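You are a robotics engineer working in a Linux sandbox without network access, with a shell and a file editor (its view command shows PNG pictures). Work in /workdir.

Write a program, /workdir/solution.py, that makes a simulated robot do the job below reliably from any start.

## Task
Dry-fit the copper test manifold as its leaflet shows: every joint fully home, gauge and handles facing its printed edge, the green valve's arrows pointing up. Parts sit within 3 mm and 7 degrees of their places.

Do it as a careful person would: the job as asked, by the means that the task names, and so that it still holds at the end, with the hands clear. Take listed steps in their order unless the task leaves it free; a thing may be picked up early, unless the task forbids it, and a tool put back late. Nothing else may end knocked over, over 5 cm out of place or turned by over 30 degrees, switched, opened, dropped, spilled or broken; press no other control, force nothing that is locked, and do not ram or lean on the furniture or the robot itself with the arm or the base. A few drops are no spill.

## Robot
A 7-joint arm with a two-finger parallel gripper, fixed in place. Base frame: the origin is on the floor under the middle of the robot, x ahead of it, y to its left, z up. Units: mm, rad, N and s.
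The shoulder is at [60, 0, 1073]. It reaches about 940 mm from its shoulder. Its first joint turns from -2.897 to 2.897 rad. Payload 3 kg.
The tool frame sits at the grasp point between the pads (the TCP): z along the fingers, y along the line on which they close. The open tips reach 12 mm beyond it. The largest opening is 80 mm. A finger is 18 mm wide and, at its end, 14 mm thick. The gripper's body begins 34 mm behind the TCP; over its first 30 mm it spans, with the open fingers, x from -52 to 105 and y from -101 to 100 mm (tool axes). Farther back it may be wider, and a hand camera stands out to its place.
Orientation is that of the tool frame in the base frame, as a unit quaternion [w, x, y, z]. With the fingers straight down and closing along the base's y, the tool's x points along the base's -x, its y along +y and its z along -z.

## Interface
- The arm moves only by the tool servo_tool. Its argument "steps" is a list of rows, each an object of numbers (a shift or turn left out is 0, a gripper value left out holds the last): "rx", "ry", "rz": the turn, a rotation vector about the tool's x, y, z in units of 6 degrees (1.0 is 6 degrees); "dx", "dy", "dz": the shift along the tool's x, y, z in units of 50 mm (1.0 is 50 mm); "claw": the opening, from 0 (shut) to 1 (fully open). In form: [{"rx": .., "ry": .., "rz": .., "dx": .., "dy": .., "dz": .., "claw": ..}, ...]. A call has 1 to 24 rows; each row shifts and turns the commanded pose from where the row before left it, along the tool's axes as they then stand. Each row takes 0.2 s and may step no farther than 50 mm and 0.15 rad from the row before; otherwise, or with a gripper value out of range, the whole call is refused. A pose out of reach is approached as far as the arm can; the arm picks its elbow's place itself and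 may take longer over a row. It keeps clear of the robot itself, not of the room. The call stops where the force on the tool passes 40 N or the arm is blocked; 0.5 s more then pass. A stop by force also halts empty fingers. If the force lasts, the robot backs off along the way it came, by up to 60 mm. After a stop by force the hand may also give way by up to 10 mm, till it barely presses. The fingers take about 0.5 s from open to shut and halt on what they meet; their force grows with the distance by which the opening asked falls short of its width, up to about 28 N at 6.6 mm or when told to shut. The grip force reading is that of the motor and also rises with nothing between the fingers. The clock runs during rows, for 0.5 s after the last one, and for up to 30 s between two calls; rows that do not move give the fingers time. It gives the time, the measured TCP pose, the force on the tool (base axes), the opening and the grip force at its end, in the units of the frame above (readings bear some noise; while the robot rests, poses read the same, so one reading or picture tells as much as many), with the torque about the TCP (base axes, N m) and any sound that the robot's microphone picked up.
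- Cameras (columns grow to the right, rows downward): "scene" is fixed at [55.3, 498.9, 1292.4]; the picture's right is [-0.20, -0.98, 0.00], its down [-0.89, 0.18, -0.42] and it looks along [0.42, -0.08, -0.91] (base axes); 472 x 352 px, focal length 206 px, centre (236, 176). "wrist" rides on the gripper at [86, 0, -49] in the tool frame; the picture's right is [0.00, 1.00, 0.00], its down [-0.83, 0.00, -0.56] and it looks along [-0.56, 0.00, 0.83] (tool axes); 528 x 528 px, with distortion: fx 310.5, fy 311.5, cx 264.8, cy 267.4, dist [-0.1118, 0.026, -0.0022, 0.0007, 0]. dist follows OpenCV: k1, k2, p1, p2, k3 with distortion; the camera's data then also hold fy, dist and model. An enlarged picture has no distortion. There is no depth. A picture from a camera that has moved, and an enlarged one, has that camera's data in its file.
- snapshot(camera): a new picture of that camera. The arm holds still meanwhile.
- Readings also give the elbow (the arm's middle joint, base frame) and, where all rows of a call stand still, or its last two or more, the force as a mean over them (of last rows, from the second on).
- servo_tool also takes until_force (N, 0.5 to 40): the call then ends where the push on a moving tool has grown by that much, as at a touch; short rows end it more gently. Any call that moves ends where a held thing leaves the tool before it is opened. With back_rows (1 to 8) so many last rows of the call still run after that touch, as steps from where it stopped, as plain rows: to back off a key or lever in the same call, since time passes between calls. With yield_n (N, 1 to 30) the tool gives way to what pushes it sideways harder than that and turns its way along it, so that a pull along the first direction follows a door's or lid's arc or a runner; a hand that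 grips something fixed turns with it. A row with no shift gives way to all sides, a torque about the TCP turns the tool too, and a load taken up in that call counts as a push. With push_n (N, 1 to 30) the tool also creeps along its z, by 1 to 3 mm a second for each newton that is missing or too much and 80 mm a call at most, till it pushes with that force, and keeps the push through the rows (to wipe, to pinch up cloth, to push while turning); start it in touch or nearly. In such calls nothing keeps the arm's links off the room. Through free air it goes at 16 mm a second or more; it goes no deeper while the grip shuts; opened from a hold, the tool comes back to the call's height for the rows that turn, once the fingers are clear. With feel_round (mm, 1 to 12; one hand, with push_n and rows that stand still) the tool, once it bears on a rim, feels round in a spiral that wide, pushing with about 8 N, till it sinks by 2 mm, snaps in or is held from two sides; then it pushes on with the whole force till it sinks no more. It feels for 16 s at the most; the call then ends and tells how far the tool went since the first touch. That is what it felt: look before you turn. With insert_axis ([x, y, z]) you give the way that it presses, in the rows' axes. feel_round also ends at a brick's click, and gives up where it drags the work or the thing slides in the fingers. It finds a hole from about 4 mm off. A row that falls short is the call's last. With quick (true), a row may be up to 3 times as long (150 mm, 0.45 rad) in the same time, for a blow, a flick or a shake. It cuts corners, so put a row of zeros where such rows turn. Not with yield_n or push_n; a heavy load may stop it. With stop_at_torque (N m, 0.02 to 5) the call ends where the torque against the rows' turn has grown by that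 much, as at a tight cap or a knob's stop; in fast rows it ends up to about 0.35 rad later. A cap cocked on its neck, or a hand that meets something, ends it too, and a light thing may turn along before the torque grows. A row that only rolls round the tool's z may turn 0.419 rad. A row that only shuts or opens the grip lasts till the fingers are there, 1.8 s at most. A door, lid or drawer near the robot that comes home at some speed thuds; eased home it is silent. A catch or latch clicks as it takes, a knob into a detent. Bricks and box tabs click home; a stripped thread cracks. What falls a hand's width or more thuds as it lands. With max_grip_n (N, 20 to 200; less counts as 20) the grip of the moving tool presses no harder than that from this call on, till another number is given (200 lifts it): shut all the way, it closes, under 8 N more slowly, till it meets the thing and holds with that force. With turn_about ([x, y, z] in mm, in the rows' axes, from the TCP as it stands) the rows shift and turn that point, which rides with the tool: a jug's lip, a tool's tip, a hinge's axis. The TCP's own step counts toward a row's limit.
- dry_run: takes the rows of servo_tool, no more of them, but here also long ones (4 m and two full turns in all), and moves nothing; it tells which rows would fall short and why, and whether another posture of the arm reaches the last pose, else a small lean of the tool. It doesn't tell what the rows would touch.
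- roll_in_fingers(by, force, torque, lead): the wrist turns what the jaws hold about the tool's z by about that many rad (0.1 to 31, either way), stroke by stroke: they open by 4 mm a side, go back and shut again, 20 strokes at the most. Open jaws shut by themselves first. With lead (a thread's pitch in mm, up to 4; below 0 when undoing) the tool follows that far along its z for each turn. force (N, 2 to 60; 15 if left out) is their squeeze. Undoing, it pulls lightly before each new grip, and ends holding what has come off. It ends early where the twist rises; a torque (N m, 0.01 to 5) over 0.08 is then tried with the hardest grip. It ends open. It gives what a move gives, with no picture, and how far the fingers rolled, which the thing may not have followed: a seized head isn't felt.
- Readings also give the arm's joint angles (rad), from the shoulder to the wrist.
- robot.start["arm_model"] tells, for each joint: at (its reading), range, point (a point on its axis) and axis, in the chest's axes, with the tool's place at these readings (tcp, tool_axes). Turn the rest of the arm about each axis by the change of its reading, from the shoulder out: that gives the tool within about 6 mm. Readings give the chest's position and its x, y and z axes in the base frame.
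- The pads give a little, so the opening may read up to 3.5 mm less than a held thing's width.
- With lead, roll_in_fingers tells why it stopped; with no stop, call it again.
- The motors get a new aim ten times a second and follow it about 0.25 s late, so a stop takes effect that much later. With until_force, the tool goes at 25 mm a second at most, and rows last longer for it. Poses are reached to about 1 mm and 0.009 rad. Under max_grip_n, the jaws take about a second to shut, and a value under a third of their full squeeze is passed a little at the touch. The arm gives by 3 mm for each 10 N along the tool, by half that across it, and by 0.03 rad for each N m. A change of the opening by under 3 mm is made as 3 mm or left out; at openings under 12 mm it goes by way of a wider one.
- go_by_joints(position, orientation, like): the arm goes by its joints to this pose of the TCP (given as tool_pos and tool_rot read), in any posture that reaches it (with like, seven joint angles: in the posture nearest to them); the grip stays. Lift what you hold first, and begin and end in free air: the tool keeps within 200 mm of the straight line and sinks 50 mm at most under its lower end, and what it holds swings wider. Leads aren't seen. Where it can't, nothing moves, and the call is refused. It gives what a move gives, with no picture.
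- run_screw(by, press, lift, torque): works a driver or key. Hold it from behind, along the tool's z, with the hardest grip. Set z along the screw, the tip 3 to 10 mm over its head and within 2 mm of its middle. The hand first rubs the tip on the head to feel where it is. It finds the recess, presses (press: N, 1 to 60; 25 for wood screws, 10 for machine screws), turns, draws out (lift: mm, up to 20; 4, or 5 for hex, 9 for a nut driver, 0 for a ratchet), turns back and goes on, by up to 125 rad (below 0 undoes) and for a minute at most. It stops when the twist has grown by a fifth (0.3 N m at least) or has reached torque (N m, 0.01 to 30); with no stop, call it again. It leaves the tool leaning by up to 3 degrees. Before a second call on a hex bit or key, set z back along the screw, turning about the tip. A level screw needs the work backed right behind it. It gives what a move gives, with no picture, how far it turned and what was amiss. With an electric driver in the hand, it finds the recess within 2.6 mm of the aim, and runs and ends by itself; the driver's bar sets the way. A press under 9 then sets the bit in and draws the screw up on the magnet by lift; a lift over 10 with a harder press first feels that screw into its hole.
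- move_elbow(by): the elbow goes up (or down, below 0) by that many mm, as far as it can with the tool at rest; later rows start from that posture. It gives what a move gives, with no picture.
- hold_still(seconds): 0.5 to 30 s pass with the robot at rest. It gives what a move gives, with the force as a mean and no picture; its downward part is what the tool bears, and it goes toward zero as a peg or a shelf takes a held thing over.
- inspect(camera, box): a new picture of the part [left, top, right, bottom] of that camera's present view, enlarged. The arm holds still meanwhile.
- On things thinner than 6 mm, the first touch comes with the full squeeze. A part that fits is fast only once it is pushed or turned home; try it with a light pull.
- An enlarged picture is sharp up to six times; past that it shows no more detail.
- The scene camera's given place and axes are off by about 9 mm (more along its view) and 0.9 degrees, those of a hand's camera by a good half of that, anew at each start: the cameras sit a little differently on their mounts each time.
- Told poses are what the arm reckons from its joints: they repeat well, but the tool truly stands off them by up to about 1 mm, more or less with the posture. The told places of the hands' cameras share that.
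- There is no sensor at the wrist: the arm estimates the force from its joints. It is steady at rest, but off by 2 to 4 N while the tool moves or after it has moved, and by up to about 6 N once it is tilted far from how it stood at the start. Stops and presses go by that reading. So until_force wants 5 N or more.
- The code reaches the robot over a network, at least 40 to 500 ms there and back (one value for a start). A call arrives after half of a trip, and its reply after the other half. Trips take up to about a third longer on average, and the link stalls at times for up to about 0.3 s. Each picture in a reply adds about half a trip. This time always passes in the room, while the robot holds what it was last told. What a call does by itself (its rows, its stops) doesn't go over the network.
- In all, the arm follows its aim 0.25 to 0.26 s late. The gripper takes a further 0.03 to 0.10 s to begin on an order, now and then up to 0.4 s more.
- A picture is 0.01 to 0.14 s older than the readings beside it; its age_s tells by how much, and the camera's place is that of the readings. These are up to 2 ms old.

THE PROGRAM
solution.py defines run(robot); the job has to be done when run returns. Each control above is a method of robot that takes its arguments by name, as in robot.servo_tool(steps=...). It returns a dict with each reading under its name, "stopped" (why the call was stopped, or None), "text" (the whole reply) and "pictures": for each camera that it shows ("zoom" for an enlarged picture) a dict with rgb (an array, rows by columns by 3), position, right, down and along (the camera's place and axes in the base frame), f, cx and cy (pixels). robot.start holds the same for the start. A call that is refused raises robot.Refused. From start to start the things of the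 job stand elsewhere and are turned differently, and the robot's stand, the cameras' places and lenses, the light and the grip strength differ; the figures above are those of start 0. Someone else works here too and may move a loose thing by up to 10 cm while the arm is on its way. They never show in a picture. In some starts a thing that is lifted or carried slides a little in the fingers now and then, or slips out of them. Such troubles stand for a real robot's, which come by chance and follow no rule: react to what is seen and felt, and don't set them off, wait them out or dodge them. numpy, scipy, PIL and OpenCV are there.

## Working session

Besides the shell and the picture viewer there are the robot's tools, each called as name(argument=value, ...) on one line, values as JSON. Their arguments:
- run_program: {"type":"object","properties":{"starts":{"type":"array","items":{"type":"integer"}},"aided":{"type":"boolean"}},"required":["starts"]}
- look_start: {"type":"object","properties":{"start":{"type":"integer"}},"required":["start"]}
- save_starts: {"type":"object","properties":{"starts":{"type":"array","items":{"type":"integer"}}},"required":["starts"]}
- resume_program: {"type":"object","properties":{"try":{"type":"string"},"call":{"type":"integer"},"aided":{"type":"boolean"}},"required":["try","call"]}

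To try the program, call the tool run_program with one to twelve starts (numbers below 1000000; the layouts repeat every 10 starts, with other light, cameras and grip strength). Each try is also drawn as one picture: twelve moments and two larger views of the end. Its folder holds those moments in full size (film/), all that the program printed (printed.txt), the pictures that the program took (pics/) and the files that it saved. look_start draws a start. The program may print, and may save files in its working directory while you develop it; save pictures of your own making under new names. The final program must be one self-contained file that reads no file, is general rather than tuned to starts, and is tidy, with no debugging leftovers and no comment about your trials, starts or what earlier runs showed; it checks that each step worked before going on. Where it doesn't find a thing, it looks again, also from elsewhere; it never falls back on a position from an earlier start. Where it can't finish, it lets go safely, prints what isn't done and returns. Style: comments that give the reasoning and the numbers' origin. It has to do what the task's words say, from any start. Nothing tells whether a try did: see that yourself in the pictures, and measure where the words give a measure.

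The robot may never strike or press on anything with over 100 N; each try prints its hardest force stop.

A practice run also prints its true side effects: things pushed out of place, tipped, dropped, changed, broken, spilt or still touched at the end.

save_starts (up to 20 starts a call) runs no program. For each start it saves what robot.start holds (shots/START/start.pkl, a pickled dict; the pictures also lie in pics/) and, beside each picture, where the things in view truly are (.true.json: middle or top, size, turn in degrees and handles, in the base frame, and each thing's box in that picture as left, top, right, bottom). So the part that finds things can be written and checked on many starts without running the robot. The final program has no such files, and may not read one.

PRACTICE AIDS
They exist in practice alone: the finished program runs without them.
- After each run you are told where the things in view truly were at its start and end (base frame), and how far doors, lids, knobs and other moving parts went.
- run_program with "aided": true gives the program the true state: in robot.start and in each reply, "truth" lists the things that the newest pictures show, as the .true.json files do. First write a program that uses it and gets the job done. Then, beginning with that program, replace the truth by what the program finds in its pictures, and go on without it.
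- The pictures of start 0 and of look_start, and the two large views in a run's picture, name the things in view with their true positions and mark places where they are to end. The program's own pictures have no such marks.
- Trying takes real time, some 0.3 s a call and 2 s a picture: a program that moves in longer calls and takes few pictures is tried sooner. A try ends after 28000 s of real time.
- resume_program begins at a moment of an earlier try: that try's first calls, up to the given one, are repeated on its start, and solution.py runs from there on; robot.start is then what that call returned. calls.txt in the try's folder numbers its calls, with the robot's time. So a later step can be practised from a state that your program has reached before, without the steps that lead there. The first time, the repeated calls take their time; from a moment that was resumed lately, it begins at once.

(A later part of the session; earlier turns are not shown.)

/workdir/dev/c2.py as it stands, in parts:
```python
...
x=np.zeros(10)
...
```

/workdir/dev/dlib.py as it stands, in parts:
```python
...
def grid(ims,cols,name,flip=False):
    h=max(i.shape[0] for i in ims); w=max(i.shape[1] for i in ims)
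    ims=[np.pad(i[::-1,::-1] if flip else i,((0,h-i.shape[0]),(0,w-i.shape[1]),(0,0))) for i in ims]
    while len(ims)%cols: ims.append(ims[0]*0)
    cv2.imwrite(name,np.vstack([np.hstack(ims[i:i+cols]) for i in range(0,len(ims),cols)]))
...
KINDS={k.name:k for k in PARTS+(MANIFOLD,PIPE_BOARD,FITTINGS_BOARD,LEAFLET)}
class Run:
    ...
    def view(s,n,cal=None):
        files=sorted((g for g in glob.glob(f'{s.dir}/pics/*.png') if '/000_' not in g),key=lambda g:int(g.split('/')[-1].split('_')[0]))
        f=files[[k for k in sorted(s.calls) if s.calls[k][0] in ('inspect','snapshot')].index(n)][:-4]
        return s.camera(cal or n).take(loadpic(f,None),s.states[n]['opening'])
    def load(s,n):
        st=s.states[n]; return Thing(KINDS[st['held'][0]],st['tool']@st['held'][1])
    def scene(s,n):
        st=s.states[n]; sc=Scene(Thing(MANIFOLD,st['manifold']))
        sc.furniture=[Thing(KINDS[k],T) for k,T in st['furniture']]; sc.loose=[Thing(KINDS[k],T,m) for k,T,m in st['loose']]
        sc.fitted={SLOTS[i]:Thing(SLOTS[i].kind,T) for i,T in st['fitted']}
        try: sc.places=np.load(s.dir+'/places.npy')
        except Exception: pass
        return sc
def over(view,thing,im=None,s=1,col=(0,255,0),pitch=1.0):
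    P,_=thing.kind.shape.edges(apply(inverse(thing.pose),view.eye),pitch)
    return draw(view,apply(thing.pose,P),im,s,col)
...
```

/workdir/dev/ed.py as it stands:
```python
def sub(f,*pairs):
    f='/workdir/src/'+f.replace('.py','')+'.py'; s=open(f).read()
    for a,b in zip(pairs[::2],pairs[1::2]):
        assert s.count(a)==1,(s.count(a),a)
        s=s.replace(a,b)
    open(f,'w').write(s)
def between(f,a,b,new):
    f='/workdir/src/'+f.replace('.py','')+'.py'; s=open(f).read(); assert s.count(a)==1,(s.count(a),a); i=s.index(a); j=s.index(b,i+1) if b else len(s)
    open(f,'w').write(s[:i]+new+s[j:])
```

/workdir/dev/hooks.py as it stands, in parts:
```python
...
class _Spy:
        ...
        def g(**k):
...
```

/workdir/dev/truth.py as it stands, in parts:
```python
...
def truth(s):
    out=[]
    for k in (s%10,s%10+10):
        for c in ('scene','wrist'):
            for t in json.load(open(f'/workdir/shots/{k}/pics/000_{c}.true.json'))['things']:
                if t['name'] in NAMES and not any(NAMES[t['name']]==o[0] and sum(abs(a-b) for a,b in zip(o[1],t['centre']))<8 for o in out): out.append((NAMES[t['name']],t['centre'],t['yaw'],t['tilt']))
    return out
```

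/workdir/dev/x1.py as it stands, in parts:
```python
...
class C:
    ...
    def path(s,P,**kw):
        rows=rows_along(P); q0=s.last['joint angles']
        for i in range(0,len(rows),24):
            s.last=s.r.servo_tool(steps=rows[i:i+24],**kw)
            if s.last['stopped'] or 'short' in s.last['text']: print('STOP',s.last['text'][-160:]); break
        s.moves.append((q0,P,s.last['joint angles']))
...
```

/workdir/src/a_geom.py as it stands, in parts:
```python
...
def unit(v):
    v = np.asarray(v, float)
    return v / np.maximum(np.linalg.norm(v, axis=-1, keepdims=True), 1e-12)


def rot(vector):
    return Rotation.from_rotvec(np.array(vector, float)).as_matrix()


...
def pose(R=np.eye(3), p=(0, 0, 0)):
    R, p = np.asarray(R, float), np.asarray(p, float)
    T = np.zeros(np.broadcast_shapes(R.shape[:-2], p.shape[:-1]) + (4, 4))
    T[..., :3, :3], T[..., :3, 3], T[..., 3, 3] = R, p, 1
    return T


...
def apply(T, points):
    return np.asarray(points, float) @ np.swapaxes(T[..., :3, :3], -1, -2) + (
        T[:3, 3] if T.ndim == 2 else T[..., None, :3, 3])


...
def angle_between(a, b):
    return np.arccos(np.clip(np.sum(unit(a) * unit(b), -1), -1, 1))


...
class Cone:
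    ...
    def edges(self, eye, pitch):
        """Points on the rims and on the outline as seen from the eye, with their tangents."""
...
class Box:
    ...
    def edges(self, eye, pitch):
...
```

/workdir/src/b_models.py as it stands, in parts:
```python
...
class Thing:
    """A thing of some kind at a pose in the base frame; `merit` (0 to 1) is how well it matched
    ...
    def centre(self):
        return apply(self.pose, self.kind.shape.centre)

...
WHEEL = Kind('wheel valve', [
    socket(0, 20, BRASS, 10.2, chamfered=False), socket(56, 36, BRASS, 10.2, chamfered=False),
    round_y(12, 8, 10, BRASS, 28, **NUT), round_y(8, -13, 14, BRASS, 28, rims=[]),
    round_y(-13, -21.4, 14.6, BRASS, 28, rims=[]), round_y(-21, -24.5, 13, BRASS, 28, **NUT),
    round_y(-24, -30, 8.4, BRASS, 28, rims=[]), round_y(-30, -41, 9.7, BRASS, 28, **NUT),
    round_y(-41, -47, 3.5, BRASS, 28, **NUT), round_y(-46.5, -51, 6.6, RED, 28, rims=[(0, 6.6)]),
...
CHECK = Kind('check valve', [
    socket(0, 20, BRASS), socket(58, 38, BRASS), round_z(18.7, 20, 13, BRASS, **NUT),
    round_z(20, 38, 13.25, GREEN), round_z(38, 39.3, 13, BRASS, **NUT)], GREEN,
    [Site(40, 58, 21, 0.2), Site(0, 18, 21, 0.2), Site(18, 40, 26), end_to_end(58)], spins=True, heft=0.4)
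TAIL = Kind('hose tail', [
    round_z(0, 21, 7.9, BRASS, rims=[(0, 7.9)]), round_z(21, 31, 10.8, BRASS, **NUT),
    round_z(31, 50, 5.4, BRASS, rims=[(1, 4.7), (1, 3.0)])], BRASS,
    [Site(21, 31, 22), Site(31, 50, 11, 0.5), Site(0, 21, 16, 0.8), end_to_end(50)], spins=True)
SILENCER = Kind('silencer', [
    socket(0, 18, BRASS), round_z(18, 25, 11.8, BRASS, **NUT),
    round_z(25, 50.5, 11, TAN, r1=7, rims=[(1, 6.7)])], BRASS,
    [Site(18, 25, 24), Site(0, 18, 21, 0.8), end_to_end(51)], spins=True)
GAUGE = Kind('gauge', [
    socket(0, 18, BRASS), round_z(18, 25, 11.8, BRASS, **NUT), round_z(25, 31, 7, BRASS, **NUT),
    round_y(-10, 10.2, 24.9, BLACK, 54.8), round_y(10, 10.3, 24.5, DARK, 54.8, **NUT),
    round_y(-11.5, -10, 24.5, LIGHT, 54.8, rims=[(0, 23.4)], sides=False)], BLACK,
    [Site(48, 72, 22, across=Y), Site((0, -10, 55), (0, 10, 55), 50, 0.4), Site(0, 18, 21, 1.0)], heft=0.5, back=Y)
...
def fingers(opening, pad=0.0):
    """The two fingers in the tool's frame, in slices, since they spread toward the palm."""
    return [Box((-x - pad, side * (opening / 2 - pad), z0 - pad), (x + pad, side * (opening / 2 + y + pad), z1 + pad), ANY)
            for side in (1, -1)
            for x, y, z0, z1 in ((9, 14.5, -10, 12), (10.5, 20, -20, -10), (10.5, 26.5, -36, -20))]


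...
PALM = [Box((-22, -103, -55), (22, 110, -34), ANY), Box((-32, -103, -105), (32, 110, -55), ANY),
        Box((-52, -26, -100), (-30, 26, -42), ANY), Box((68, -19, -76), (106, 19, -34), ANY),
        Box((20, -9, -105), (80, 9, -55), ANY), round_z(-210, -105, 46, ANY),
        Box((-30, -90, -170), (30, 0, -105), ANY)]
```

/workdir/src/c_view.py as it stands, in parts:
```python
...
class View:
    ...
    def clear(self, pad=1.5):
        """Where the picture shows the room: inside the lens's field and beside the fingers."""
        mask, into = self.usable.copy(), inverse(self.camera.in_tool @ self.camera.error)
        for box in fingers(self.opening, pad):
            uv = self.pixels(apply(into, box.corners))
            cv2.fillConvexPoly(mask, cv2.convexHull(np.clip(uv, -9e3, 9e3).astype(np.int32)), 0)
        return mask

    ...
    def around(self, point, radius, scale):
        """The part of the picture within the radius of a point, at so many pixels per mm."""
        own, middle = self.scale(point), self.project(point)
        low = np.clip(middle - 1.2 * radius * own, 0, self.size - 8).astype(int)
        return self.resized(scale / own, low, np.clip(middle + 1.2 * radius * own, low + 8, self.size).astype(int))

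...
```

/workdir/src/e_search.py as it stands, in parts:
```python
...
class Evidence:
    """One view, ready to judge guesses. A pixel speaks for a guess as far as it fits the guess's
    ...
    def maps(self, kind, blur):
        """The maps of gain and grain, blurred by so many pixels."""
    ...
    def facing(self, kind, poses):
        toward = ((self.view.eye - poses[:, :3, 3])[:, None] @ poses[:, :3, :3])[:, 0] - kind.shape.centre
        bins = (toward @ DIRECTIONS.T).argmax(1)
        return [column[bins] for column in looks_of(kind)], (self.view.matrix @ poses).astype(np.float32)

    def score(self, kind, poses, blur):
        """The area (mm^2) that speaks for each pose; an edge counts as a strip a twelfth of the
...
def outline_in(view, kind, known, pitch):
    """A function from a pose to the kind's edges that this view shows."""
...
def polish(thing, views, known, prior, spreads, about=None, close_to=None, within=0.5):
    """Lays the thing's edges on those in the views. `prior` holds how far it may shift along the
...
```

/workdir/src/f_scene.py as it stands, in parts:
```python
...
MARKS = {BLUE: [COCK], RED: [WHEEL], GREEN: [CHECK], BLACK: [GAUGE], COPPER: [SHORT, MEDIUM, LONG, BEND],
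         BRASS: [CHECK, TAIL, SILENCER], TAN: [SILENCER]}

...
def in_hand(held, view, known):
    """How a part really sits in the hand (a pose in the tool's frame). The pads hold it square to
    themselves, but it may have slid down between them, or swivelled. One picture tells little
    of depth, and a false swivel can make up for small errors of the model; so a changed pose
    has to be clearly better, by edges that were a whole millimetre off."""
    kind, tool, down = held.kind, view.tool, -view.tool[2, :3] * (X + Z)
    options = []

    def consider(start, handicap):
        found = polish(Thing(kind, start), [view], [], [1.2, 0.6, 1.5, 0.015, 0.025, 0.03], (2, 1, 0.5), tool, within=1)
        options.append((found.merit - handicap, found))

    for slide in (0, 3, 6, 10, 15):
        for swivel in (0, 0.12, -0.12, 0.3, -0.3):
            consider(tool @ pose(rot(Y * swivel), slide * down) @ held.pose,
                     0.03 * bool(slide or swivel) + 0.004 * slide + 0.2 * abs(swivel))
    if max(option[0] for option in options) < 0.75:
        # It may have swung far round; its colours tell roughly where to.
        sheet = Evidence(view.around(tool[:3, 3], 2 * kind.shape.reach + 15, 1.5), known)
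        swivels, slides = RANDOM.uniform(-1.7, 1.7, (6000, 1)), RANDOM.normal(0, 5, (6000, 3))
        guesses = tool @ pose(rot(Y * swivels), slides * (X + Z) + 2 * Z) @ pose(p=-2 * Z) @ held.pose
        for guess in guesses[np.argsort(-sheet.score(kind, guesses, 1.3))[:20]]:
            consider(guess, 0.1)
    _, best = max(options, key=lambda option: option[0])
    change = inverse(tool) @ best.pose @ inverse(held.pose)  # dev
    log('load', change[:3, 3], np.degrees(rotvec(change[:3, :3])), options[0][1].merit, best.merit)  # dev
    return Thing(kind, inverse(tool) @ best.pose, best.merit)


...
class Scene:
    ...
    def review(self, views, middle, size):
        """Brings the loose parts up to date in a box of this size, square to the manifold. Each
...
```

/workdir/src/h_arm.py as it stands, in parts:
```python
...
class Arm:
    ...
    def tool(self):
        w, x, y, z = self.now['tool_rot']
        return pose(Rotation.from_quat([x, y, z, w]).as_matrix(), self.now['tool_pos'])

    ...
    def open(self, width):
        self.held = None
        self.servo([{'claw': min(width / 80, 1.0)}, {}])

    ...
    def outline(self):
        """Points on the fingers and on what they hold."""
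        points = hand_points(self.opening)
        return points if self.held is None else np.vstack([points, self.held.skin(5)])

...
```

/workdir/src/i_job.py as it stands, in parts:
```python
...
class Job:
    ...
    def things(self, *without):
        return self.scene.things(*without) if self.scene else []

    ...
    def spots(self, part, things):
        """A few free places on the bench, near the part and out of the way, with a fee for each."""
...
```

View /workdir/view/a.png

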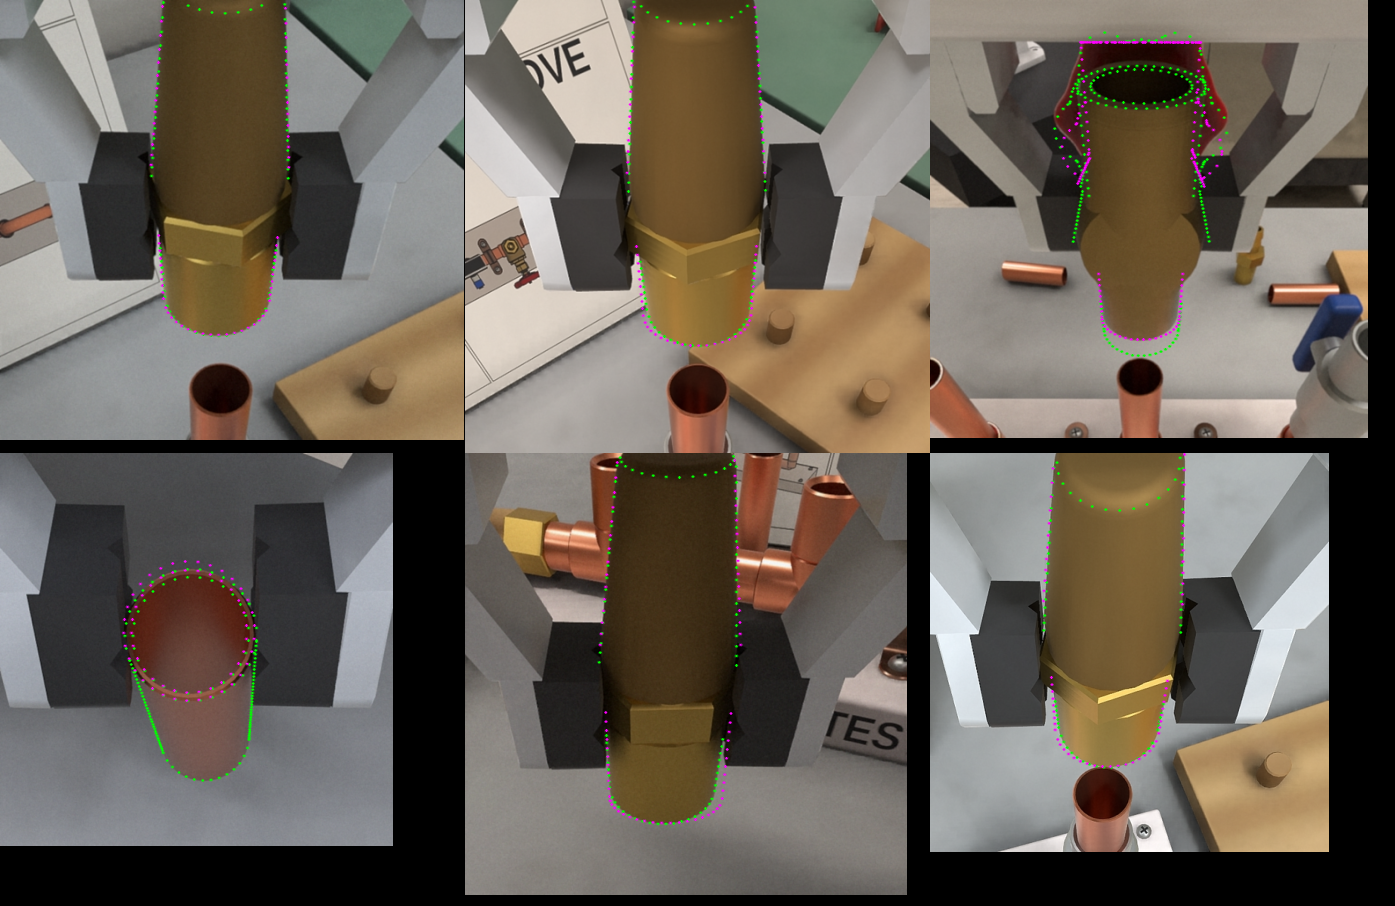

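```bash
cd /workdir/dev && export OMP_NUM_THREADS=1 OPENBLAS_NUM_THREADS=1 && cat > g4.py <<'E'
exec(open('dlib.py').read())
cv2.setNumThreads(1)
def log(*a): pass
import os,re
NAMES = {'short copper riser':'short riser','medium copper riser':'medium riser','long copper riser':'long riser','blue ball cock':'ball cock','air silencer':'silencer','manifold gauge':'gauge'}
part=int(sys.argv[1]); out=[]
runs=[d for d in sorted(os.listdir('/workdir/runs')) if d[:3] in('013','014','015','021','024','028','032') and os.path.exists(f'/workdir/runs/{d}/states.pkl')]
for name in runs[part::2]:
    r=Run(name); T={}
    if os.path.exists(r.dir+'/truth.pkl'):
        with open(r.dir+'/truth.pkl','rb') as h:
            while True:
                try: n,t=pickle.load(h); T[n]=t['things'] if isinstance(t,dict) else t
                except EOFError: break
    L=open(r.dir+'/log.txt').read()
    ns=[int(n) for n in re.findall(r'\[(\d+) \d+s\] load ',L)]; grips=[int(n) for n in re.findall(r'\[(\d+) \d+s\] grip ',L)]
    for i,n in enumerate(ns):
        first=i==0 or any(ns[i-1]<g<n for g in grips)
        if not first or r.states[n]['held'] is None: continue
        try: v=r.view(n)
        except Exception as e: print(name,n,e); continue
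        k=KINDS[r.states[n]['held'][0]]; held=r.states[n]['held'][1]; tool=v.tool; down=-tool[2,:3]*(X+Z)
        known=r.scene(n).things(); sheet=Evidence(v.around(tool[:3,3],2*k.shape.reach+15,1.5),known)
        c=[t for t in T.get(n,[]) if NAMES.get(t['name'],t['name'])==k.name]
        t=min(c,key=lambda t:np.linalg.norm(tool[:3,3]-t['centre'])) if c else None
        opts=[]; outline=outline_in(v,k,[],1.5)
        for slide in (0,3,6,10,15):
            for swivel in (0,0.12,-0.12,0.3,-0.3):
                f=polish(Thing(k,tool@pose(rot(Y*swivel),slide*down)@held),[v],[],[1.2,0.6,1.5,0.015,0.025,0.03],(2,1,0.5),tool,within=1)
                P,Tn=outline(f.pose); w=np.linalg.norm(np.cross(unit(apply(f.pose,P)-v.eye),Tn@f.pose[:3,:3].T),axis=1).sum()
                (faces,colours,area,*_),PP=sheet.facing(k,f.pose[None]); gain,_=sheet.maps(k,0.8); idx,_,_,seen=sheet.spots(PP,faces,3.8)
                opts.append(dict(slide=slide,swivel=swivel,merit=f.merit,total=len(P),length=w,score=float(sheet.score(k,f.pose[None],0.8)[0]),area=float((area*(gain[colours,idx]*seen).sum(1))[0]),pose=f.pose))
        out.append(dict(run=name,n=n,kind=k.name,truth=t,opts=opts,tool=tool,held=held))
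    print(name,len(out),flush=True)
    pickle.dump(out,open(f'inhand{part}.pkl','wb'))
E
(python g4.py 0 > g4_0.txt 2>&1 &) ; timeout 570 python g4.py 1 > g4_1.txt 2>&1; tail -n 3 g4_0.txt g4_1.txt
```

```text
==> g4_0.txt <==
024_start66 218
024_start69 236
028_start73 254

==> g4_1.txt <==
028_start77 229
028_start80 247
028_start82 266
```

```bash
cd /workdir/dev && export OMP_NUM_THREADS=1 OPENBLAS_NUM_THREADS=1 && sleep 75; tail -n 1 g4_0.txt; cat > g5.py <<'E'
exec(open('dlib.py').read())
D=pickle.load(open('inhand0.pkl','rb'))+pickle.load(open('inhand1.pkl','rb'))
print(len(D))
for d in D:
    k=KINDS[d['kind']]; t=d['truth']
    for o in d['opts']:
        th=Thing(k,o['pose']); tilt=np.degrees(angle_between(o['pose'][:3,2],Z))
        if t is None:   # unaided run: the pose as grasped was right
            ref=d['opts'][0]['pose']; o['dc']=np.linalg.norm(th.centre-Thing(k,ref).centre); o['dt']=np.degrees(angle_between(o['pose'][:3,2],ref[:3,2]))
        else:
            o['dc']=np.linalg.norm(th.centre-t['centre']); o['dt']=min(abs(tilt-t['tilt']),abs(180-tilt-t['tilt']) if k.twin is not None else 999)
        o['err']=np.hypot(o['dc'],o['dt']*0.4)
    d['best']=min(o['err'] for o in d['opts'])
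def evaluate(rule,show=False):
    ex=[]
    for d in D:
        s=rule(d['opts']); o=d['opts'][int(np.argmax(s))]; e=o['err']-d['best']; ex.append(e)
        if show and e>1.5 and o['err']>2.2:
            b=min(d['opts'],key=lambda o:o['err']); f=lambda o:(o['slide'],o['swivel'],round(o['merit'],2),o['total'],round(o['length']),round(o['area']),round(o['score']),round(o['dc'],1),round(o['dt']))
            print(d['run'],d['n'],d['kind'],f(o),'best',f(b),'zero',f(d['opts'][0]))
    ex=np.array(ex); return (ex>1.5).sum(),(ex>3).sum(),ex.mean().round(3)
def A(o,k): return np.array([x[k] for x in o],float)
def old(o): return A(o,'merit')-0.03*((A(o,'slide')>0)|(A(o,'swivel')!=0))-0.004*A(o,'slide')-0.2*abs(A(o,'swivel'))
if __name__=='__main__':
    print('unfit',[(d['run'],d['n'],d['kind'],round(d['best'],1)) for d in D if d['best']>2.5])
    print('old',evaluate(old,True))
E
python g5.py
```

```text
032_start94 306
572Traceback (most recent call last):
  File "/workdir/dev/g5.py", line 11, in <module>
    o['dc']=np.linalg.norm(th.centre-t['centre']); o['dt']=min(abs(tilt-t['tilt']),abs(180-tilt-t['tilt']) if k.twin is not None else 999)
                                                                                                              ^^^^^^
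AttributeError: 'Kind' object has no attribute 'twin'
```

```bash
cd /workdir/dev && export OMP_NUM_THREADS=1 OPENBLAS_NUM_THREADS=1 && sed -i 's/ if k.twin is not None else 999//' g5.py && python g5.py
```

```text
572
unfit [('021_start60', 60, 'silencer', np.float64(2.8)), ('021_start62', 581, 'silencer', np.float64(2.7)), ('014_start25', 381, 'short riser', np.float64(18.7)), ('021_start61', 310, 'wheel valve', np.float64(4.3)), ('024_start67', 584, 'wheel valve', np.float64(2.7))]
014_start27 557 silencer (0, 0.3, np.float32(0.94), 41, 36, 373, 429, np.float64(3.3), 17) best (0, 0, np.float32(0.78), 54, 45, 432, 499, np.float64(0.8), 1) zero (0, 0, np.float32(0.78), 54, 45, 432, 499, np.float64(0.8), 1)
021_start62 581 silencer (0, 0.12, np.float32(0.84), 70, 56, 364, 471, np.float64(3.7), 6) best (0, 0, np.float32(0.5), 73, 59, 291, 338, np.float64(2.7), 0) zero (0, 0, np.float32(0.5), 73, 59, 291, 338, np.float64(2.7), 0)
024_start69 488 silencer (0, 0.12, np.float32(0.93), 43, 38, 438, 523, np.float64(1.9), 5) best (0, 0, np.float32(0.8), 57, 47, 440, 533, np.float64(0.9), 0) zero (0, 0, np.float32(0.8), 57, 47, 440, 533, np.float64(0.9), 0)
028_start73 62 silencer (0, 0.3, np.float32(0.8), 29, 24, 305, 344, np.float64(2.2), 16) best (0, 0, np.float32(0.66), 44, 34, 422, 471, np.float64(0.7), 0) zero (0, 0, np.float32(0.66), 44, 34, 422, 471, np.float64(0.7), 0)
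032_start94 493 silencer (0, 0.3, np.float32(0.95), 30, 26, 286, 337, np.float64(4.2), 17) best (0, 0, np.float32(0.83), 50, 39, 376, 445, np.float64(0.0), 0) zero (0, 0, np.float32(0.83), 50, 39, 376, 445, np.float64(0.0), 0)
032_start94 529 gauge (0, -0.3, np.float32(0.98), 63, 46, 412, 557, np.float64(4.7), 16) best (0, 0, np.float32(0.87), 89, 64, 313, 464, np.float64(0.0), 0) zero (0, 0, np.float32(0.87), 89, 64, 313, 464, np.float64(0.0), 0)
013_start29 488 silencer (0, 0.12, np.float32(0.98), 30, 26, 415, 475, np.float64(1.5), 6) best (0, 0, np.float32(0.75), 42, 36, 400, 466, np.float64(0.3), 1) zero (0, 0, np.float32(0.75), 42, 36, 400, 466, np.float64(0.3), 1)
014_start25 381 short riser (10, 0, np.float32(0.52), 113, 89, 192, 175, np.float64(23.3), 46) best (3, -0.3, np.float32(0.51), 108, 84, 230, 230, np.float64(14.3), 30) zero (0, 0, np.float32(0.39), 104, 82, 189, 154, np.float64(18.6), 46)
015_start51 73 short riser (3, 0, np.float32(0.94), 72, 56, 221, 300, np.float64(2.7), 0) best (0, 0, np.float32(0.9), 71, 56, 210, 294, np.float64(0.6), 0) zero (0, 0, np.float32(0.9), 71, 56, 210, 294, np.float64(0.6), 0)
024_start67 240 short riser (0, -0.3, np.float32(0.95), 32, 32, 102, 142, np.float64(8.6), 16) best (0, 0.12, np.float32(0.87), 69, 54, 163, 253, np.float64(1.3), 1) zero (0, 0, np.float32(0.8), 67, 51, 135, 227, np.float64(1.5), 0)
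024_start67 486 hose tail (0, 0.12, np.float32(0.68), 93, 75, 300, 344, np.float64(2.1), 5) best (0, 0, np.float32(0.6), 91, 72, 295, 336, np.float64(0.6), 2) zero (0, 0, np.float32(0.6), 91, 72, 295, 336, np.float64(0.6), 2)
028_start80 61 silencer (0, 0, np.float32(0.85), 73, 60, 421, 537, np.float64(2.7), 3) best (0, 0.12, np.float32(0.87), 73, 59, 385, 496, np.float64(0.5), 1) zero (0, 0, np.float32(0.85), 73, 60, 421, 537, np.float64(2.7), 3)
old (np.int64(12), np.int64(6), np.float64(0.167))
```

```bash
cd /workdir/dev && export OMP_NUM_THREADS=1 OPENBLAS_NUM_THREADS=1 && cat > g6.py <<'E'
__name__='x'
exec(open('g5.py').read())
def rule(lam,sw,key='total',h=0.03,norm='max'):
    def f(o):
        n=A(o,key); m=A(o,'merit'); N=n.max() if norm=='max' else np.maximum(n,n[0])
        return (m-lam*(1-m))*n/N/(1+lam)-h*((A(o,'slide')>0)|(A(o,'swivel')!=0))-0.004*A(o,'slide')-sw*(A(o,'swivel')!=0)-0.2*abs(A(o,'swivel'))
    return f
for norm in ('max','zero'):
  for key in ('total',):
    for lam in (0,0.3,0.6,1):
        print(norm,key,lam,[evaluate(rule(lam,sw,key,norm=norm)) for sw in (0,0.05,0.1,0.2)])
print(evaluate(rule(0,0.1,norm='zero'),True))
print(evaluate(rule(0.3,0.1,norm='zero'),True))
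E
python g6.py 2>&1 | sed 's/np\.[a-z]*[0-9]*//g'
```

```text
572
max total 0 [((48), (34), (0.573)), ((33), (24), (0.432)), ((26), (18), (0.35)), ((17), (13), (0.268))]
max total 0.3 [((26), (16), (0.315)), ((16), (10), (0.227)), ((12), (7), (0.191)), ((7), (5), (0.148))]
max total 0.6 [((14), (8), (0.176)), ((9), (4), (0.151)), ((5), (3), (0.117)), ((3), (2), (0.103))]
max total 1 [((10), (4), (0.156)), ((7), (4), (0.143)), ((5), (3), (0.117)), ((3), (2), (0.103))]
zero total 0 [((5), (1), (0.09)), ((5), (2), (0.111)), ((5), (2), (0.111)), ((5), (2), (0.111))]
zero total 0.3 [((5), (1), (0.09)), ((5), (2), (0.111)), ((5), (2), (0.111)), ((5), (2), (0.111))]
zero total 0.6 [((5), (1), (0.09)), ((5), (2), (0.111)), ((5), (2), (0.111)), ((5), (2), (0.111))]
zero total 1 [((8), (1), (0.099)), ((5), (2), (0.111)), ((5), (2), (0.111)), ((5), (2), (0.111))]
021_start62 581 silencer (0, 0.12, (0.84), 70, 56, 364, 471, (3.7), 6) best (0, 0, (0.5), 73, 59, 291, 338, (2.7), 0) zero (0, 0, (0.5), 73, 59, 291, 338, (2.7), 0)
014_start25 381 short riser (10, 0, (0.52), 113, 89, 192, 175, (23.3), 46) best (3, -0.3, (0.51), 108, 84, 230, 230, (14.3), 30) zero (0, 0, (0.39), 104, 82, 189, 154, (18.6), 46)
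015_start51 73 short riser (3, 0, (0.94), 72, 56, 221, 300, (2.7), 0) best (0, 0, (0.9), 71, 56, 210, 294, (0.6), 0) zero (0, 0, (0.9), 71, 56, 210, 294, (0.6), 0)
024_start67 584 wheel valve (0, 0, (0.4), 228, 219, -3, 0, (12.6), 23) best (3, 0.3, (0.48), 238, 222, 318, 369, (2.3), 3) zero (0, 0, (0.4), 228, 219, -3, 0, (12.6), 23)
028_start80 61 silencer (0, 0, (0.85), 73, 60, 421, 537, (2.7), 3) best (0, 0.12, (0.87), 73, 59, 385, 496, (0.5), 1) zero (0, 0, (0.85), 73, 60, 421, 537, (2.7), 3)
((5), (2), (0.111))
021_start62 581 silencer (0, 0.12, (0.84), 70, 56, 364, 471, (3.7), 6) best (0, 0, (0.5), 73, 59, 291, 338, (2.7), 0) zero (0, 0, (0.5), 73, 59, 291, 338, (2.7), 0)
014_start25 381 short riser (10, 0, (0.52), 113, 89, 192, 175, (23.3), 46) best (3, -0.3, (0.51), 108, 84, 230, 230, (14.3), 30) zero (0, 0, (0.39), 104, 82, 189, 154, (18.6), 46)
015_start51 73 short riser (3, 0, (0.94), 72, 56, 221, 300, (2.7), 0) best (0, 0, (0.9), 71, 56, 210, 294, (0.6), 0) zero (0, 0, (0.9), 71, 56, 210, 294, (0.6), 0)
024_start67 584 wheel valve (0, 0, (0.4), 228, 219, -3, 0, (12.6), 23) best (3, 0.3, (0.48), 238, 222, 318, 369, (2.3), 3) zero (0, 0, (0.4), 228, 219, -3, 0, (12.6), 23)
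028_start80 61 silencer (0, 0, (0.85), 73, 60, 421, 537, (2.7), 3) best (0, 0.12, (0.87), 73, 59, 385, 496, (0.5), 1) zero (0, 0, (0.85), 73, 60, 421, 537, (2.7), 3)
((5), (2), (0.111))
```

```bash
cd /workdir/dev && export OMP_NUM_THREADS=1 OPENBLAS_NUM_THREADS=1 && cat > e1.py <<'E'
from ed import *
sub('f_scene','''    themselves, but it may have slid down between them, or swivelled. One picture tells little
    of depth, and a false swivel can make up for small errors of the model; so a changed pose
    has to be clearly better, by edges that were a whole millimetre off."""
    kind, tool, down = held.kind, view.tool, -view.tool[2, :3] * (X + Z)
    options = []
''','''    themselves, but it may have slid between them, or swivelled. One picture tells little of
    depth, and a false swivel can make up for small errors of the model, or hide the faint edges.
    So a changed pose has to be clearly better, by edges that were a whole millimetre off, and
    edges that it hides count as missed."""
    kind, tool, down = held.kind, view.tool, -view.tool[2, :3] * (X + Z)
    options, outline = [], outline_in(view, kind, [], 1.5)
    expected = max(len(outline(tool @ held.pose)[0]), 1)
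''','''        options.append((found.merit - handicap, found))

    for slide in (0, 3, 6, 10, 15):''','''        options.append((found.merit * min(len(outline(found.pose)[0]) / expected, 1) - handicap, found))

    for slide in (0, -4, 3, 6, 10, 15):''','0.004 * slide +','0.004 * abs(slide) +')
E
python e1.py && cat > g7.py <<'E'
exec(open('dlib.py').read())
for name,n in (('021_start61',310),('032_start94',529),('032_start94',493),('024_start67',584),('021_start68',149),('021_start60',107),('014_start25',381),('021_start62',581)):
    r=Run(name); v=r.view(n); k=KINDS[r.states[n]['held'][0]]
    h=in_hand(Thing(k,r.states[n]['held'][1]),v,r.scene(n).things())
r=Run('032_start94'); ims=[]
for n in [n for n in range(586,591) if r.calls[n][0]=='inspect']+[n for n in range(634,639) if r.calls[n][0]=='inspect']+[n for n in range(778,784) if r.calls[n][0]=='inspect']:
    v=r.view(n); ims.append(v.rgb[:,:,::-1])
grid(ims,3,'/workdir/view/a.png',True)
E
python g7.py
```

```text
load [-5.66  0.04  0.51] [ 0.11 15.48 -0.04] 0.69 0.95
load [-0.81 -0.19 -2.09] [-0.01  0.18 -0.4 ] 0.87 0.87
load [-0.08 -0.11 -0.09] [ 0.49 -0.35  0.2 ] 0.83 0.83
load [3.29 0.76 1.65] [-1.06 16.78  3.78] 0.4 0.66
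load [ 3.38  0.03 10.38] [ 0.32  0.86 -0.13] 0.69 0.97
load [-0.99 -0.13  8.02] [ 0.36 -1.54  0.  ] 0.61 0.96
load [ 5.08 -0.16 11.62] [  0.54 -49.26  -0.75] 0.39 0.91
load [-1.48 -0.44 -2.73] [-0.59  6.27  4.05] 0.5 0.84
```

View /workdir/view/a.png

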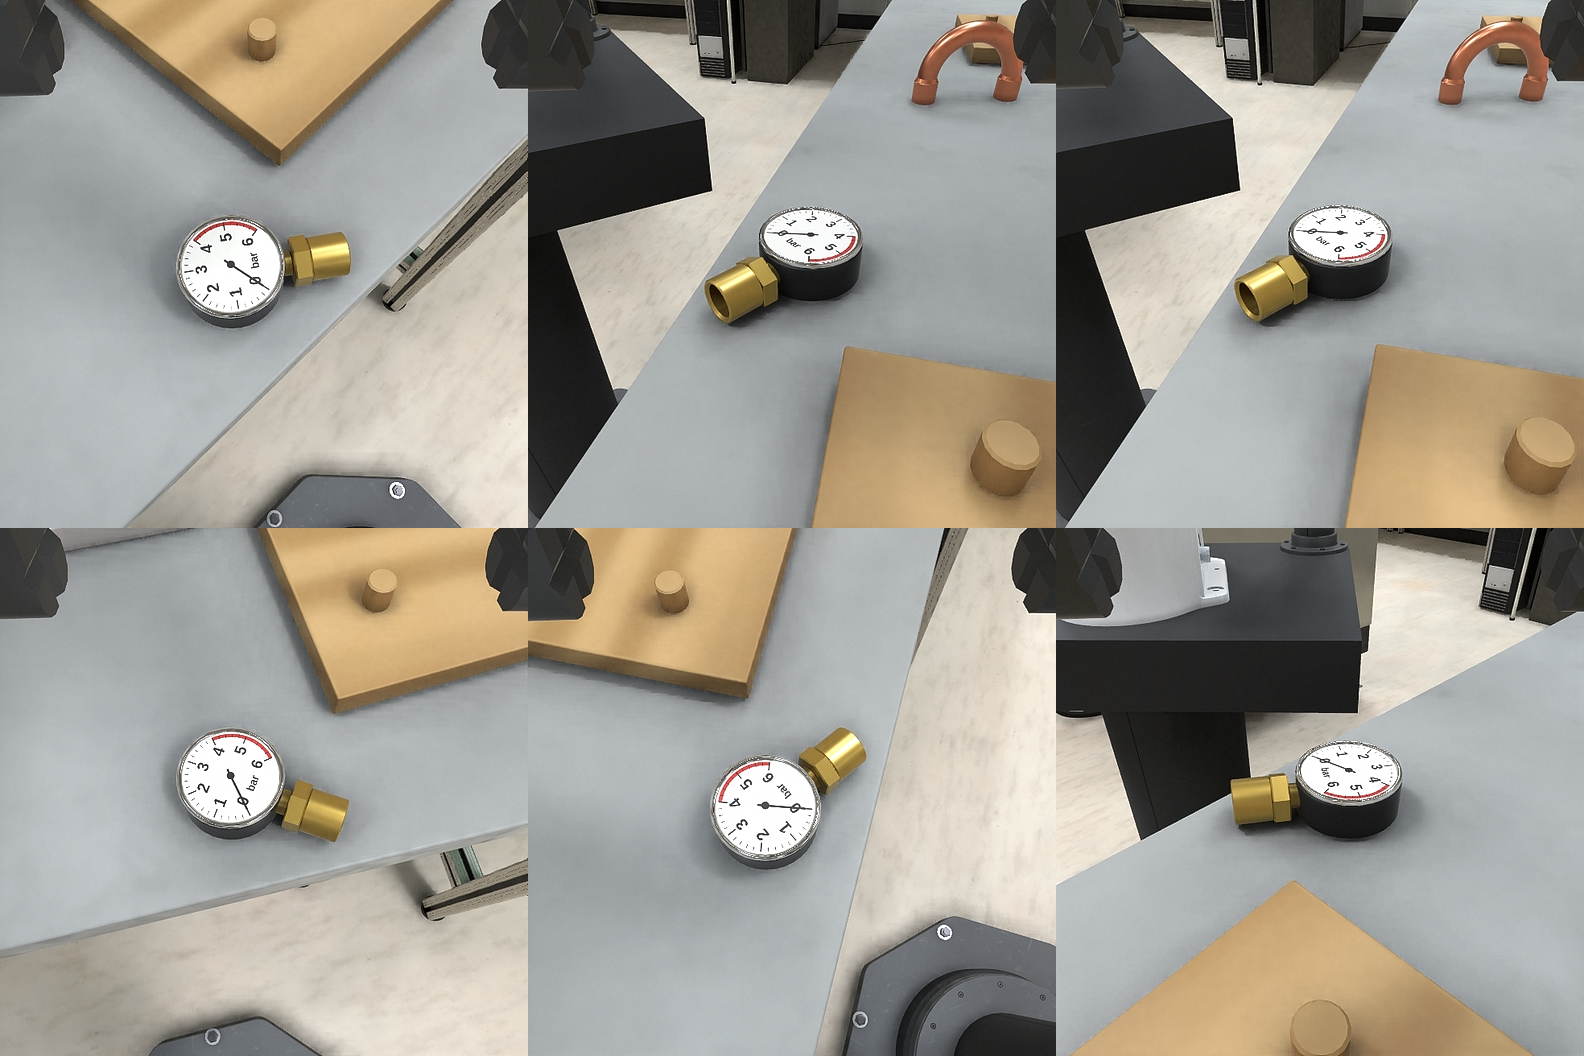

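```bash
cd /workdir/dev && export OMP_NUM_THREADS=1 OPENBLAS_NUM_THREADS=1 && cat > e1.py <<'E'
from ed import *
sub('f_scene','BRASS: [CHECK, TAIL, SILENCER]','BRASS: [CHECK, TAIL, SILENCER, GAUGE]')
E
python e1.py && grep -n "^def fingers" -A14 ../src/b_models.py ../src/a_geom.py ../src/d_arm.py | cut -d- -f3- ; grep -n "^\[\(30[0-9]\|31[0-9]\|32[0-5]\) " ../runs/021_start61/log.txt | cut -c1-170; cat > g7.py <<'E'
exec(open('dlib.py').read())
r=Run('032_start94')
for a,b in ((586,591),(634,639),(778,784)):
    ns=[n for n in range(a,b) if r.calls[n][0]=='inspect']; sc=r.scene(ns[0]); g=[t for t in sc.loose if t.kind is GAUGE]; g=min(g,key=lambda t:t.centre[2]); sc.loose.remove(g); t0=time.time()
    f=sc.review([r.view(n) for n in ns],g.centre,(150,150,70+2*GAUGE.shape.reach)); print([(t.kind.name,t.centre,t.merit,t.note) for t in f],time.time()-t0)
r=Run('021_start61'); n=310; v=r.view(n); k=WHEEL
a=Thing(k,v.tool@r.states[n]['held'][1]); b=Thing(k,v.tool@r.states[n+1]['held'][1])
im=v.rgb[:,:,::-1].copy(); im2=im.copy(); im2[v.clear()==0]//=2
print(r.calls[n], np.degrees(angle_between(v.tool[:3,2],-Z)), r.states[n]['held'][1])
grid([im,over(v,a,im2,pitch=1.5)],2,'/workdir/view/a.png',True)
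E
python g7.py
```

```text
../src/b_models.py:211:def fingers(opening, pad=0.0):
    """The two fingers in the tool's frame, in slices, since they spread toward the palm."""
    return [Box((-x - pad, side * (opening / 2 - pad), z0 - pad), (x + pad, side * (opening / 2 + y + pad), z1 + pad), ANY)
            for side in (1, -1)
            for x, y, z0, z1 in ((9, 14.5, -10, 12), (10.5, 20, -20, -10), (10.5, 26.5, -36, -20))]


# The rest of the hand in the tool's frame: palm, motor box, camera, its bracket, wrist flange.
PALM = [Box((-22, -103, -55), (22, 110, -34), ANY), Box((-32, -103, -105), (32, 110, -55), ANY),
        Box((-52, -26, -100), (-30, 26, -42), ANY), Box((68, -19, -76), (106, 19, -34), ANY),
        Box((20, -9, -105), (80, 9, -55), ANY), round_z(-210, -105, 46, ANY),
        Box((-30, -90, -170), (30, 0, -105), ANY)]
133:[300 509s] pick [ 0.15 -0.13 -0.4 ] 0.60 0.66 1.00 0.58 T:[-0.4 -0.   0.5] yaw 0.2 tilt 3/3
134:[304 511s] grip 27.40 28.50 [ 0.57 -0.05  0.01]
135:[310 519s] load [-5.44  0.02  0.47] [ 0.11 15.54 -0.06] 0.69 0.95
136:[310 519s]     T:[1.  1.4 3.4] yaw 0.0 tilt 1/16
137:[310 519s] joint [-0.66  0.27] 0.70 [-74.6    0.03]
138:[312 522s] load [-0.43  0.07  0.15] [0.08 0.08 0.04] 0.94 0.94
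139:[312 522s]     T:[2.4 2.2 2.7] yaw 0.0 tilt 15/0
140:[312 522s] joint [-0.55  0.85] 0.75 [-74.96   0.52]
141:[314 525s] load [-0.31  0.02  0.09] [-0.01  0.01  0.05] 0.94 0.94
142:[314 525s]     T:[2.4 2.3 2.5] yaw 0.1 tilt 15/0
143:[314 525s] joint [-0.61  0.66] 0.79 [-74.87   0.34]
144:[317 528s] touch -0.65 (0.10 -0.10 -1.40)
145:[320 530s] ===== the wheel valve over socket 2 632.30
146:[324 535s]    options (1051.92 1153.71) (0.72 0.78)
147:[324 535s] verify the wheel valve over socket 2 [ 1.   -0.28 -0.57] [-0.38 -2.31] -0.11 0.78 0.60 T:[0.1 1.2 0.8] yaw 0.1 tilt 2/2 T:[-0.3 -0.4 -0.8] yaw -0.0 tilt 2/
148:[324 535s] ===== the check valve over socket 3 639.70
[('gauge', array([355.06, 185.31, 741.34]), np.float32(0.71054685), ([('gauge', 1460, np.float32(0.57)), ('gauge', -176, np.float32(0.78))], np.float64(2.0), np.float64(0.87)))] 2.267108917236328
[('gauge', array([354.92, 185.11, 740.53]), np.float32(0.61287993), ([('gauge', 1428, np.float32(0.61)), ('gauge', -178, np.float32(0.76))], np.float64(2.0), np.float64(0.87)))] 0.8862588405609131
[('gauge', array([355.15, 185.55, 741.21]), np.float32(0.69742507), ([('gauge', 1359, np.float32(0.64)), ('gauge', -337, np.float32(0.67))], np.float64(2.0), np.float64(0.88)))] 1.7834653854370117
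('inspect', {'camera': 'wrist', 'box': [100, 207, 421, 528]}) 0.15175932706543566 [[-0.    1.   -0.   17.86]
 [ 1.    0.   -0.    0.  ]
 [-0.   -0.   -1.   27.99]
 [ 0.    0.    0.    1.  ]]
```

View /workdir/view/a.png

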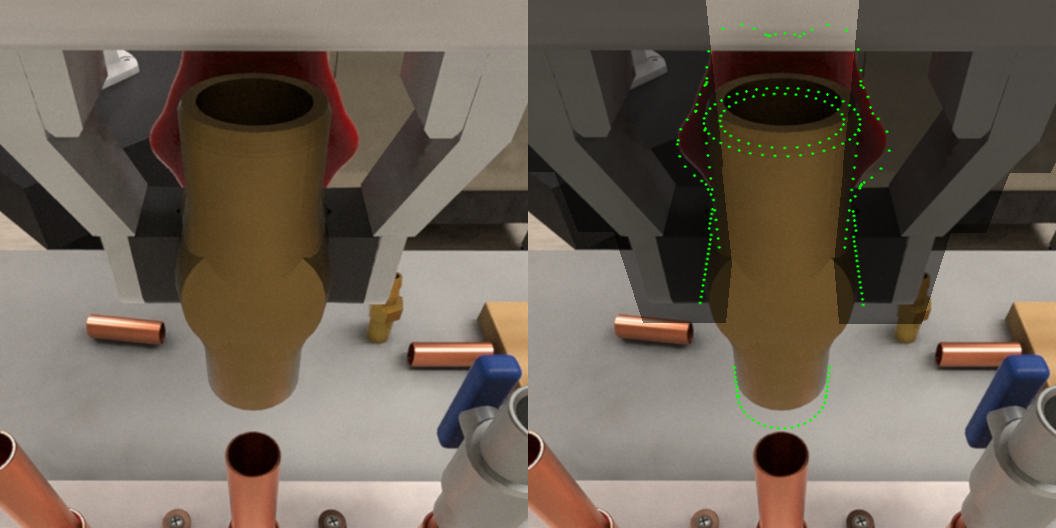

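```bash
cd /workdir/dev && export OMP_NUM_THREADS=1 OPENBLAS_NUM_THREADS=1 && cat > g8.py <<'E'
__name__='x'
exec(open('g5.py').read())
for d in D:
    if d['truth'] is None: continue
    k=KINDS[d['kind']]; tool=d['tool']; c=Thing(k,tool@d['held']).centre; e=(np.array(d['truth']['centre'])-c)
    if np.linalg.norm(e)>2.2: print(d['run'],d['n'],d['kind'],'tool',e@tool[:3,:3],'down',-tool[2,:3],'tilt',d['truth']['tilt'],round(np.degrees(angle_between((tool@d['held'])[:3,2],Z))))
E
python g8.py
```

```text
572
013_start27 131 medium riser tool [-1.91 -1.44 -0.37] down [ 0.2  -0.01  0.98] tilt 0 0
014_start24 59 return bend tool [ 0.11 -0.27 -2.39] down [ 0. -0.  1.] tilt 1 0
014_start27 135 medium riser tool [1.43 0.21 3.56] down [-0.19 -0.01  0.98] tilt 2 0
014_start27 389 wheel valve tool [-1.01 -0.53  4.78] down [-0.01 -0.01  1.  ] tilt 2 1
015_start25 63 return bend tool [ 2.68  0.37 -1.05] down [0.2  0.01 0.98] tilt 1 0
021_start60 60 silencer tool [1.87 1.51 0.1 ] down [ 0.2  -0.    0.98] tilt 92 90
021_start60 107 short riser tool [-1.14 -0.36  9.39] down [-0.    0.01  1.  ] tilt 2 0
021_start60 303 ball cock tool [ 1.69 -1.21  0.76] down [-0.   -0.01  1.  ] tilt 0 0
021_start62 55 return bend tool [-3.86  0.2  -1.56] down [-0.2  -0.    0.98] tilt 0 0
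021_start62 581 silencer tool [-2.98  0.23 -0.77] down [-0.2   0.    0.98] tilt 90 90
021_start68 149 medium riser tool [ 5.21 -0.17  9.58] down [0.38 0.   0.92] tilt 1 0
021_start68 265 wheel valve tool [ 1.98  0.13 -0.95] down [0.19 0.   0.98] tilt 0 0
028_start73 166 medium riser tool [-0.84 -0.09  2.49] down [-0.19 -0.01  0.98] tilt 0 0
013_start23 415 short riser tool [ 2.21 -0.13  0.39] down [-0.38 -0.    0.93] tilt 1 0
014_start25 106 short riser tool [-0.22  0.19  7.15] down [ 0.   -0.01  1.  ] tilt 1 0
014_start25 381 short riser tool [-8.84 -1.02 17.16] down [0.98 0.01 0.19] tilt 48 0
015_start53 60 return bend tool [-0.42  0.52 -2.28] down [-0.2   0.01  0.98] tilt 1 0
015_start56 94 short riser tool [-0.46 -0.29  3.13] down [-0.  0.  1.] tilt 0 0
021_start61 191 medium riser tool [-2.16  0.03 -0.62] down [ 0.38 -0.    0.92] tilt 0 0
021_start61 310 wheel valve tool [-3.95 -0.02 -1.55] down [-0. -0.  1.] tilt 1 0
021_start61 586 return bend tool [ 0.47 -0.07 -2.35] down [-0.38 -0.    0.92] tilt 1 0
024_start65 190 medium riser tool [-2.09  0.33 -1.28] down [ 0.38 -0.    0.93] tilt 0 0
024_start67 584 wheel valve tool [12.17  0.24  5.21] down [-0.55 -0.    0.83] tilt 24 0
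024_start72 671 silencer tool [-1.44 -1.3  -1.22] down [-0.01 -0.    1.  ] tilt 1 0
028_start80 61 silencer tool [ 2.17 -0.07 -1.98] down [-0.2   0.01  0.98] tilt 85 90
028_start80 160 medium riser tool [-2.54  1.2  -1.38] down [ 0. -0.  1.] tilt 2 0
028_start82 334 wheel valve tool [ 1.31 -0.91  2.54] down [-0.01 -0.01  1.  ] tilt 1 0
```

```bash
cd /workdir/dev && export OMP_NUM_THREADS=1 OPENBLAS_NUM_THREADS=1 && cat > e1.py <<'E'
from ed import *
sub('f_scene','''    for slide in (0, -4, 3, 6, 10, 15):
        for swivel in (0, 0.12, -0.12, 0.3, -0.3):
            consider(tool @ pose(rot(Y * swivel), slide * down) @ held.pose,
                     0.03 * bool(slide or swivel) + 0.004 * abs(slide) + 0.2 * abs(swivel))
''','''    changes = ([(slide, 0, 0) for slide in (0, -4, 3, 6, 10, 15)] + [(0, side, 0) for side in (4, -4)]
               + [(slide, 0, swivel) for slide in (0, 4, 9) for swivel in (0.12, -0.12, 0.3, -0.3)])
    for slide, side, swivel in changes:
        consider(tool @ pose(rot(Y * swivel), slide * down + side * np.cross(Y, down)) @ held.pose,
                 0.03 * bool(slide or side or swivel) + 0.004 * abs(slide) + 0.01 * abs(side) + 0.2 * abs(swivel))
''')
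sub('c_view','''inside the lens's field and beside the fingers."""''','''inside the lens's field and beside the hand."""''','for box in fingers(self.opening, pad):','for box in fingers(self.opening, pad) + PALM[:1]:')
E
python e1.py && cat > g7.py <<'E'
exec(open('dlib.py').read())
r=Run('021_start61'); n=310; v=r.view(n); k=WHEEL
h=in_hand(Thing(k,r.states[n]['held'][1]),v,r.scene(n).things())
im=v.rgb[:,:,::-1].copy(); im2=im.copy(); im2[v.clear()==0]//=2
r=Run('032_start94'); w=r.view([n for n in r.calls if r.calls[n][0]=='snapshot'][5]); im3=w.rgb[:,:,::-1].copy(); im3[w.clear()==0]//=2
grid([over(v,Thing(k,v.tool@h.pose),im2,pitch=1.5),im3],2,'/workdir/view/a.png',True)
E
python g7.py
```

```text
load [-4.87  0.03 -0.04] [-0.2   0.75  0.07] 0.77 0.9
```

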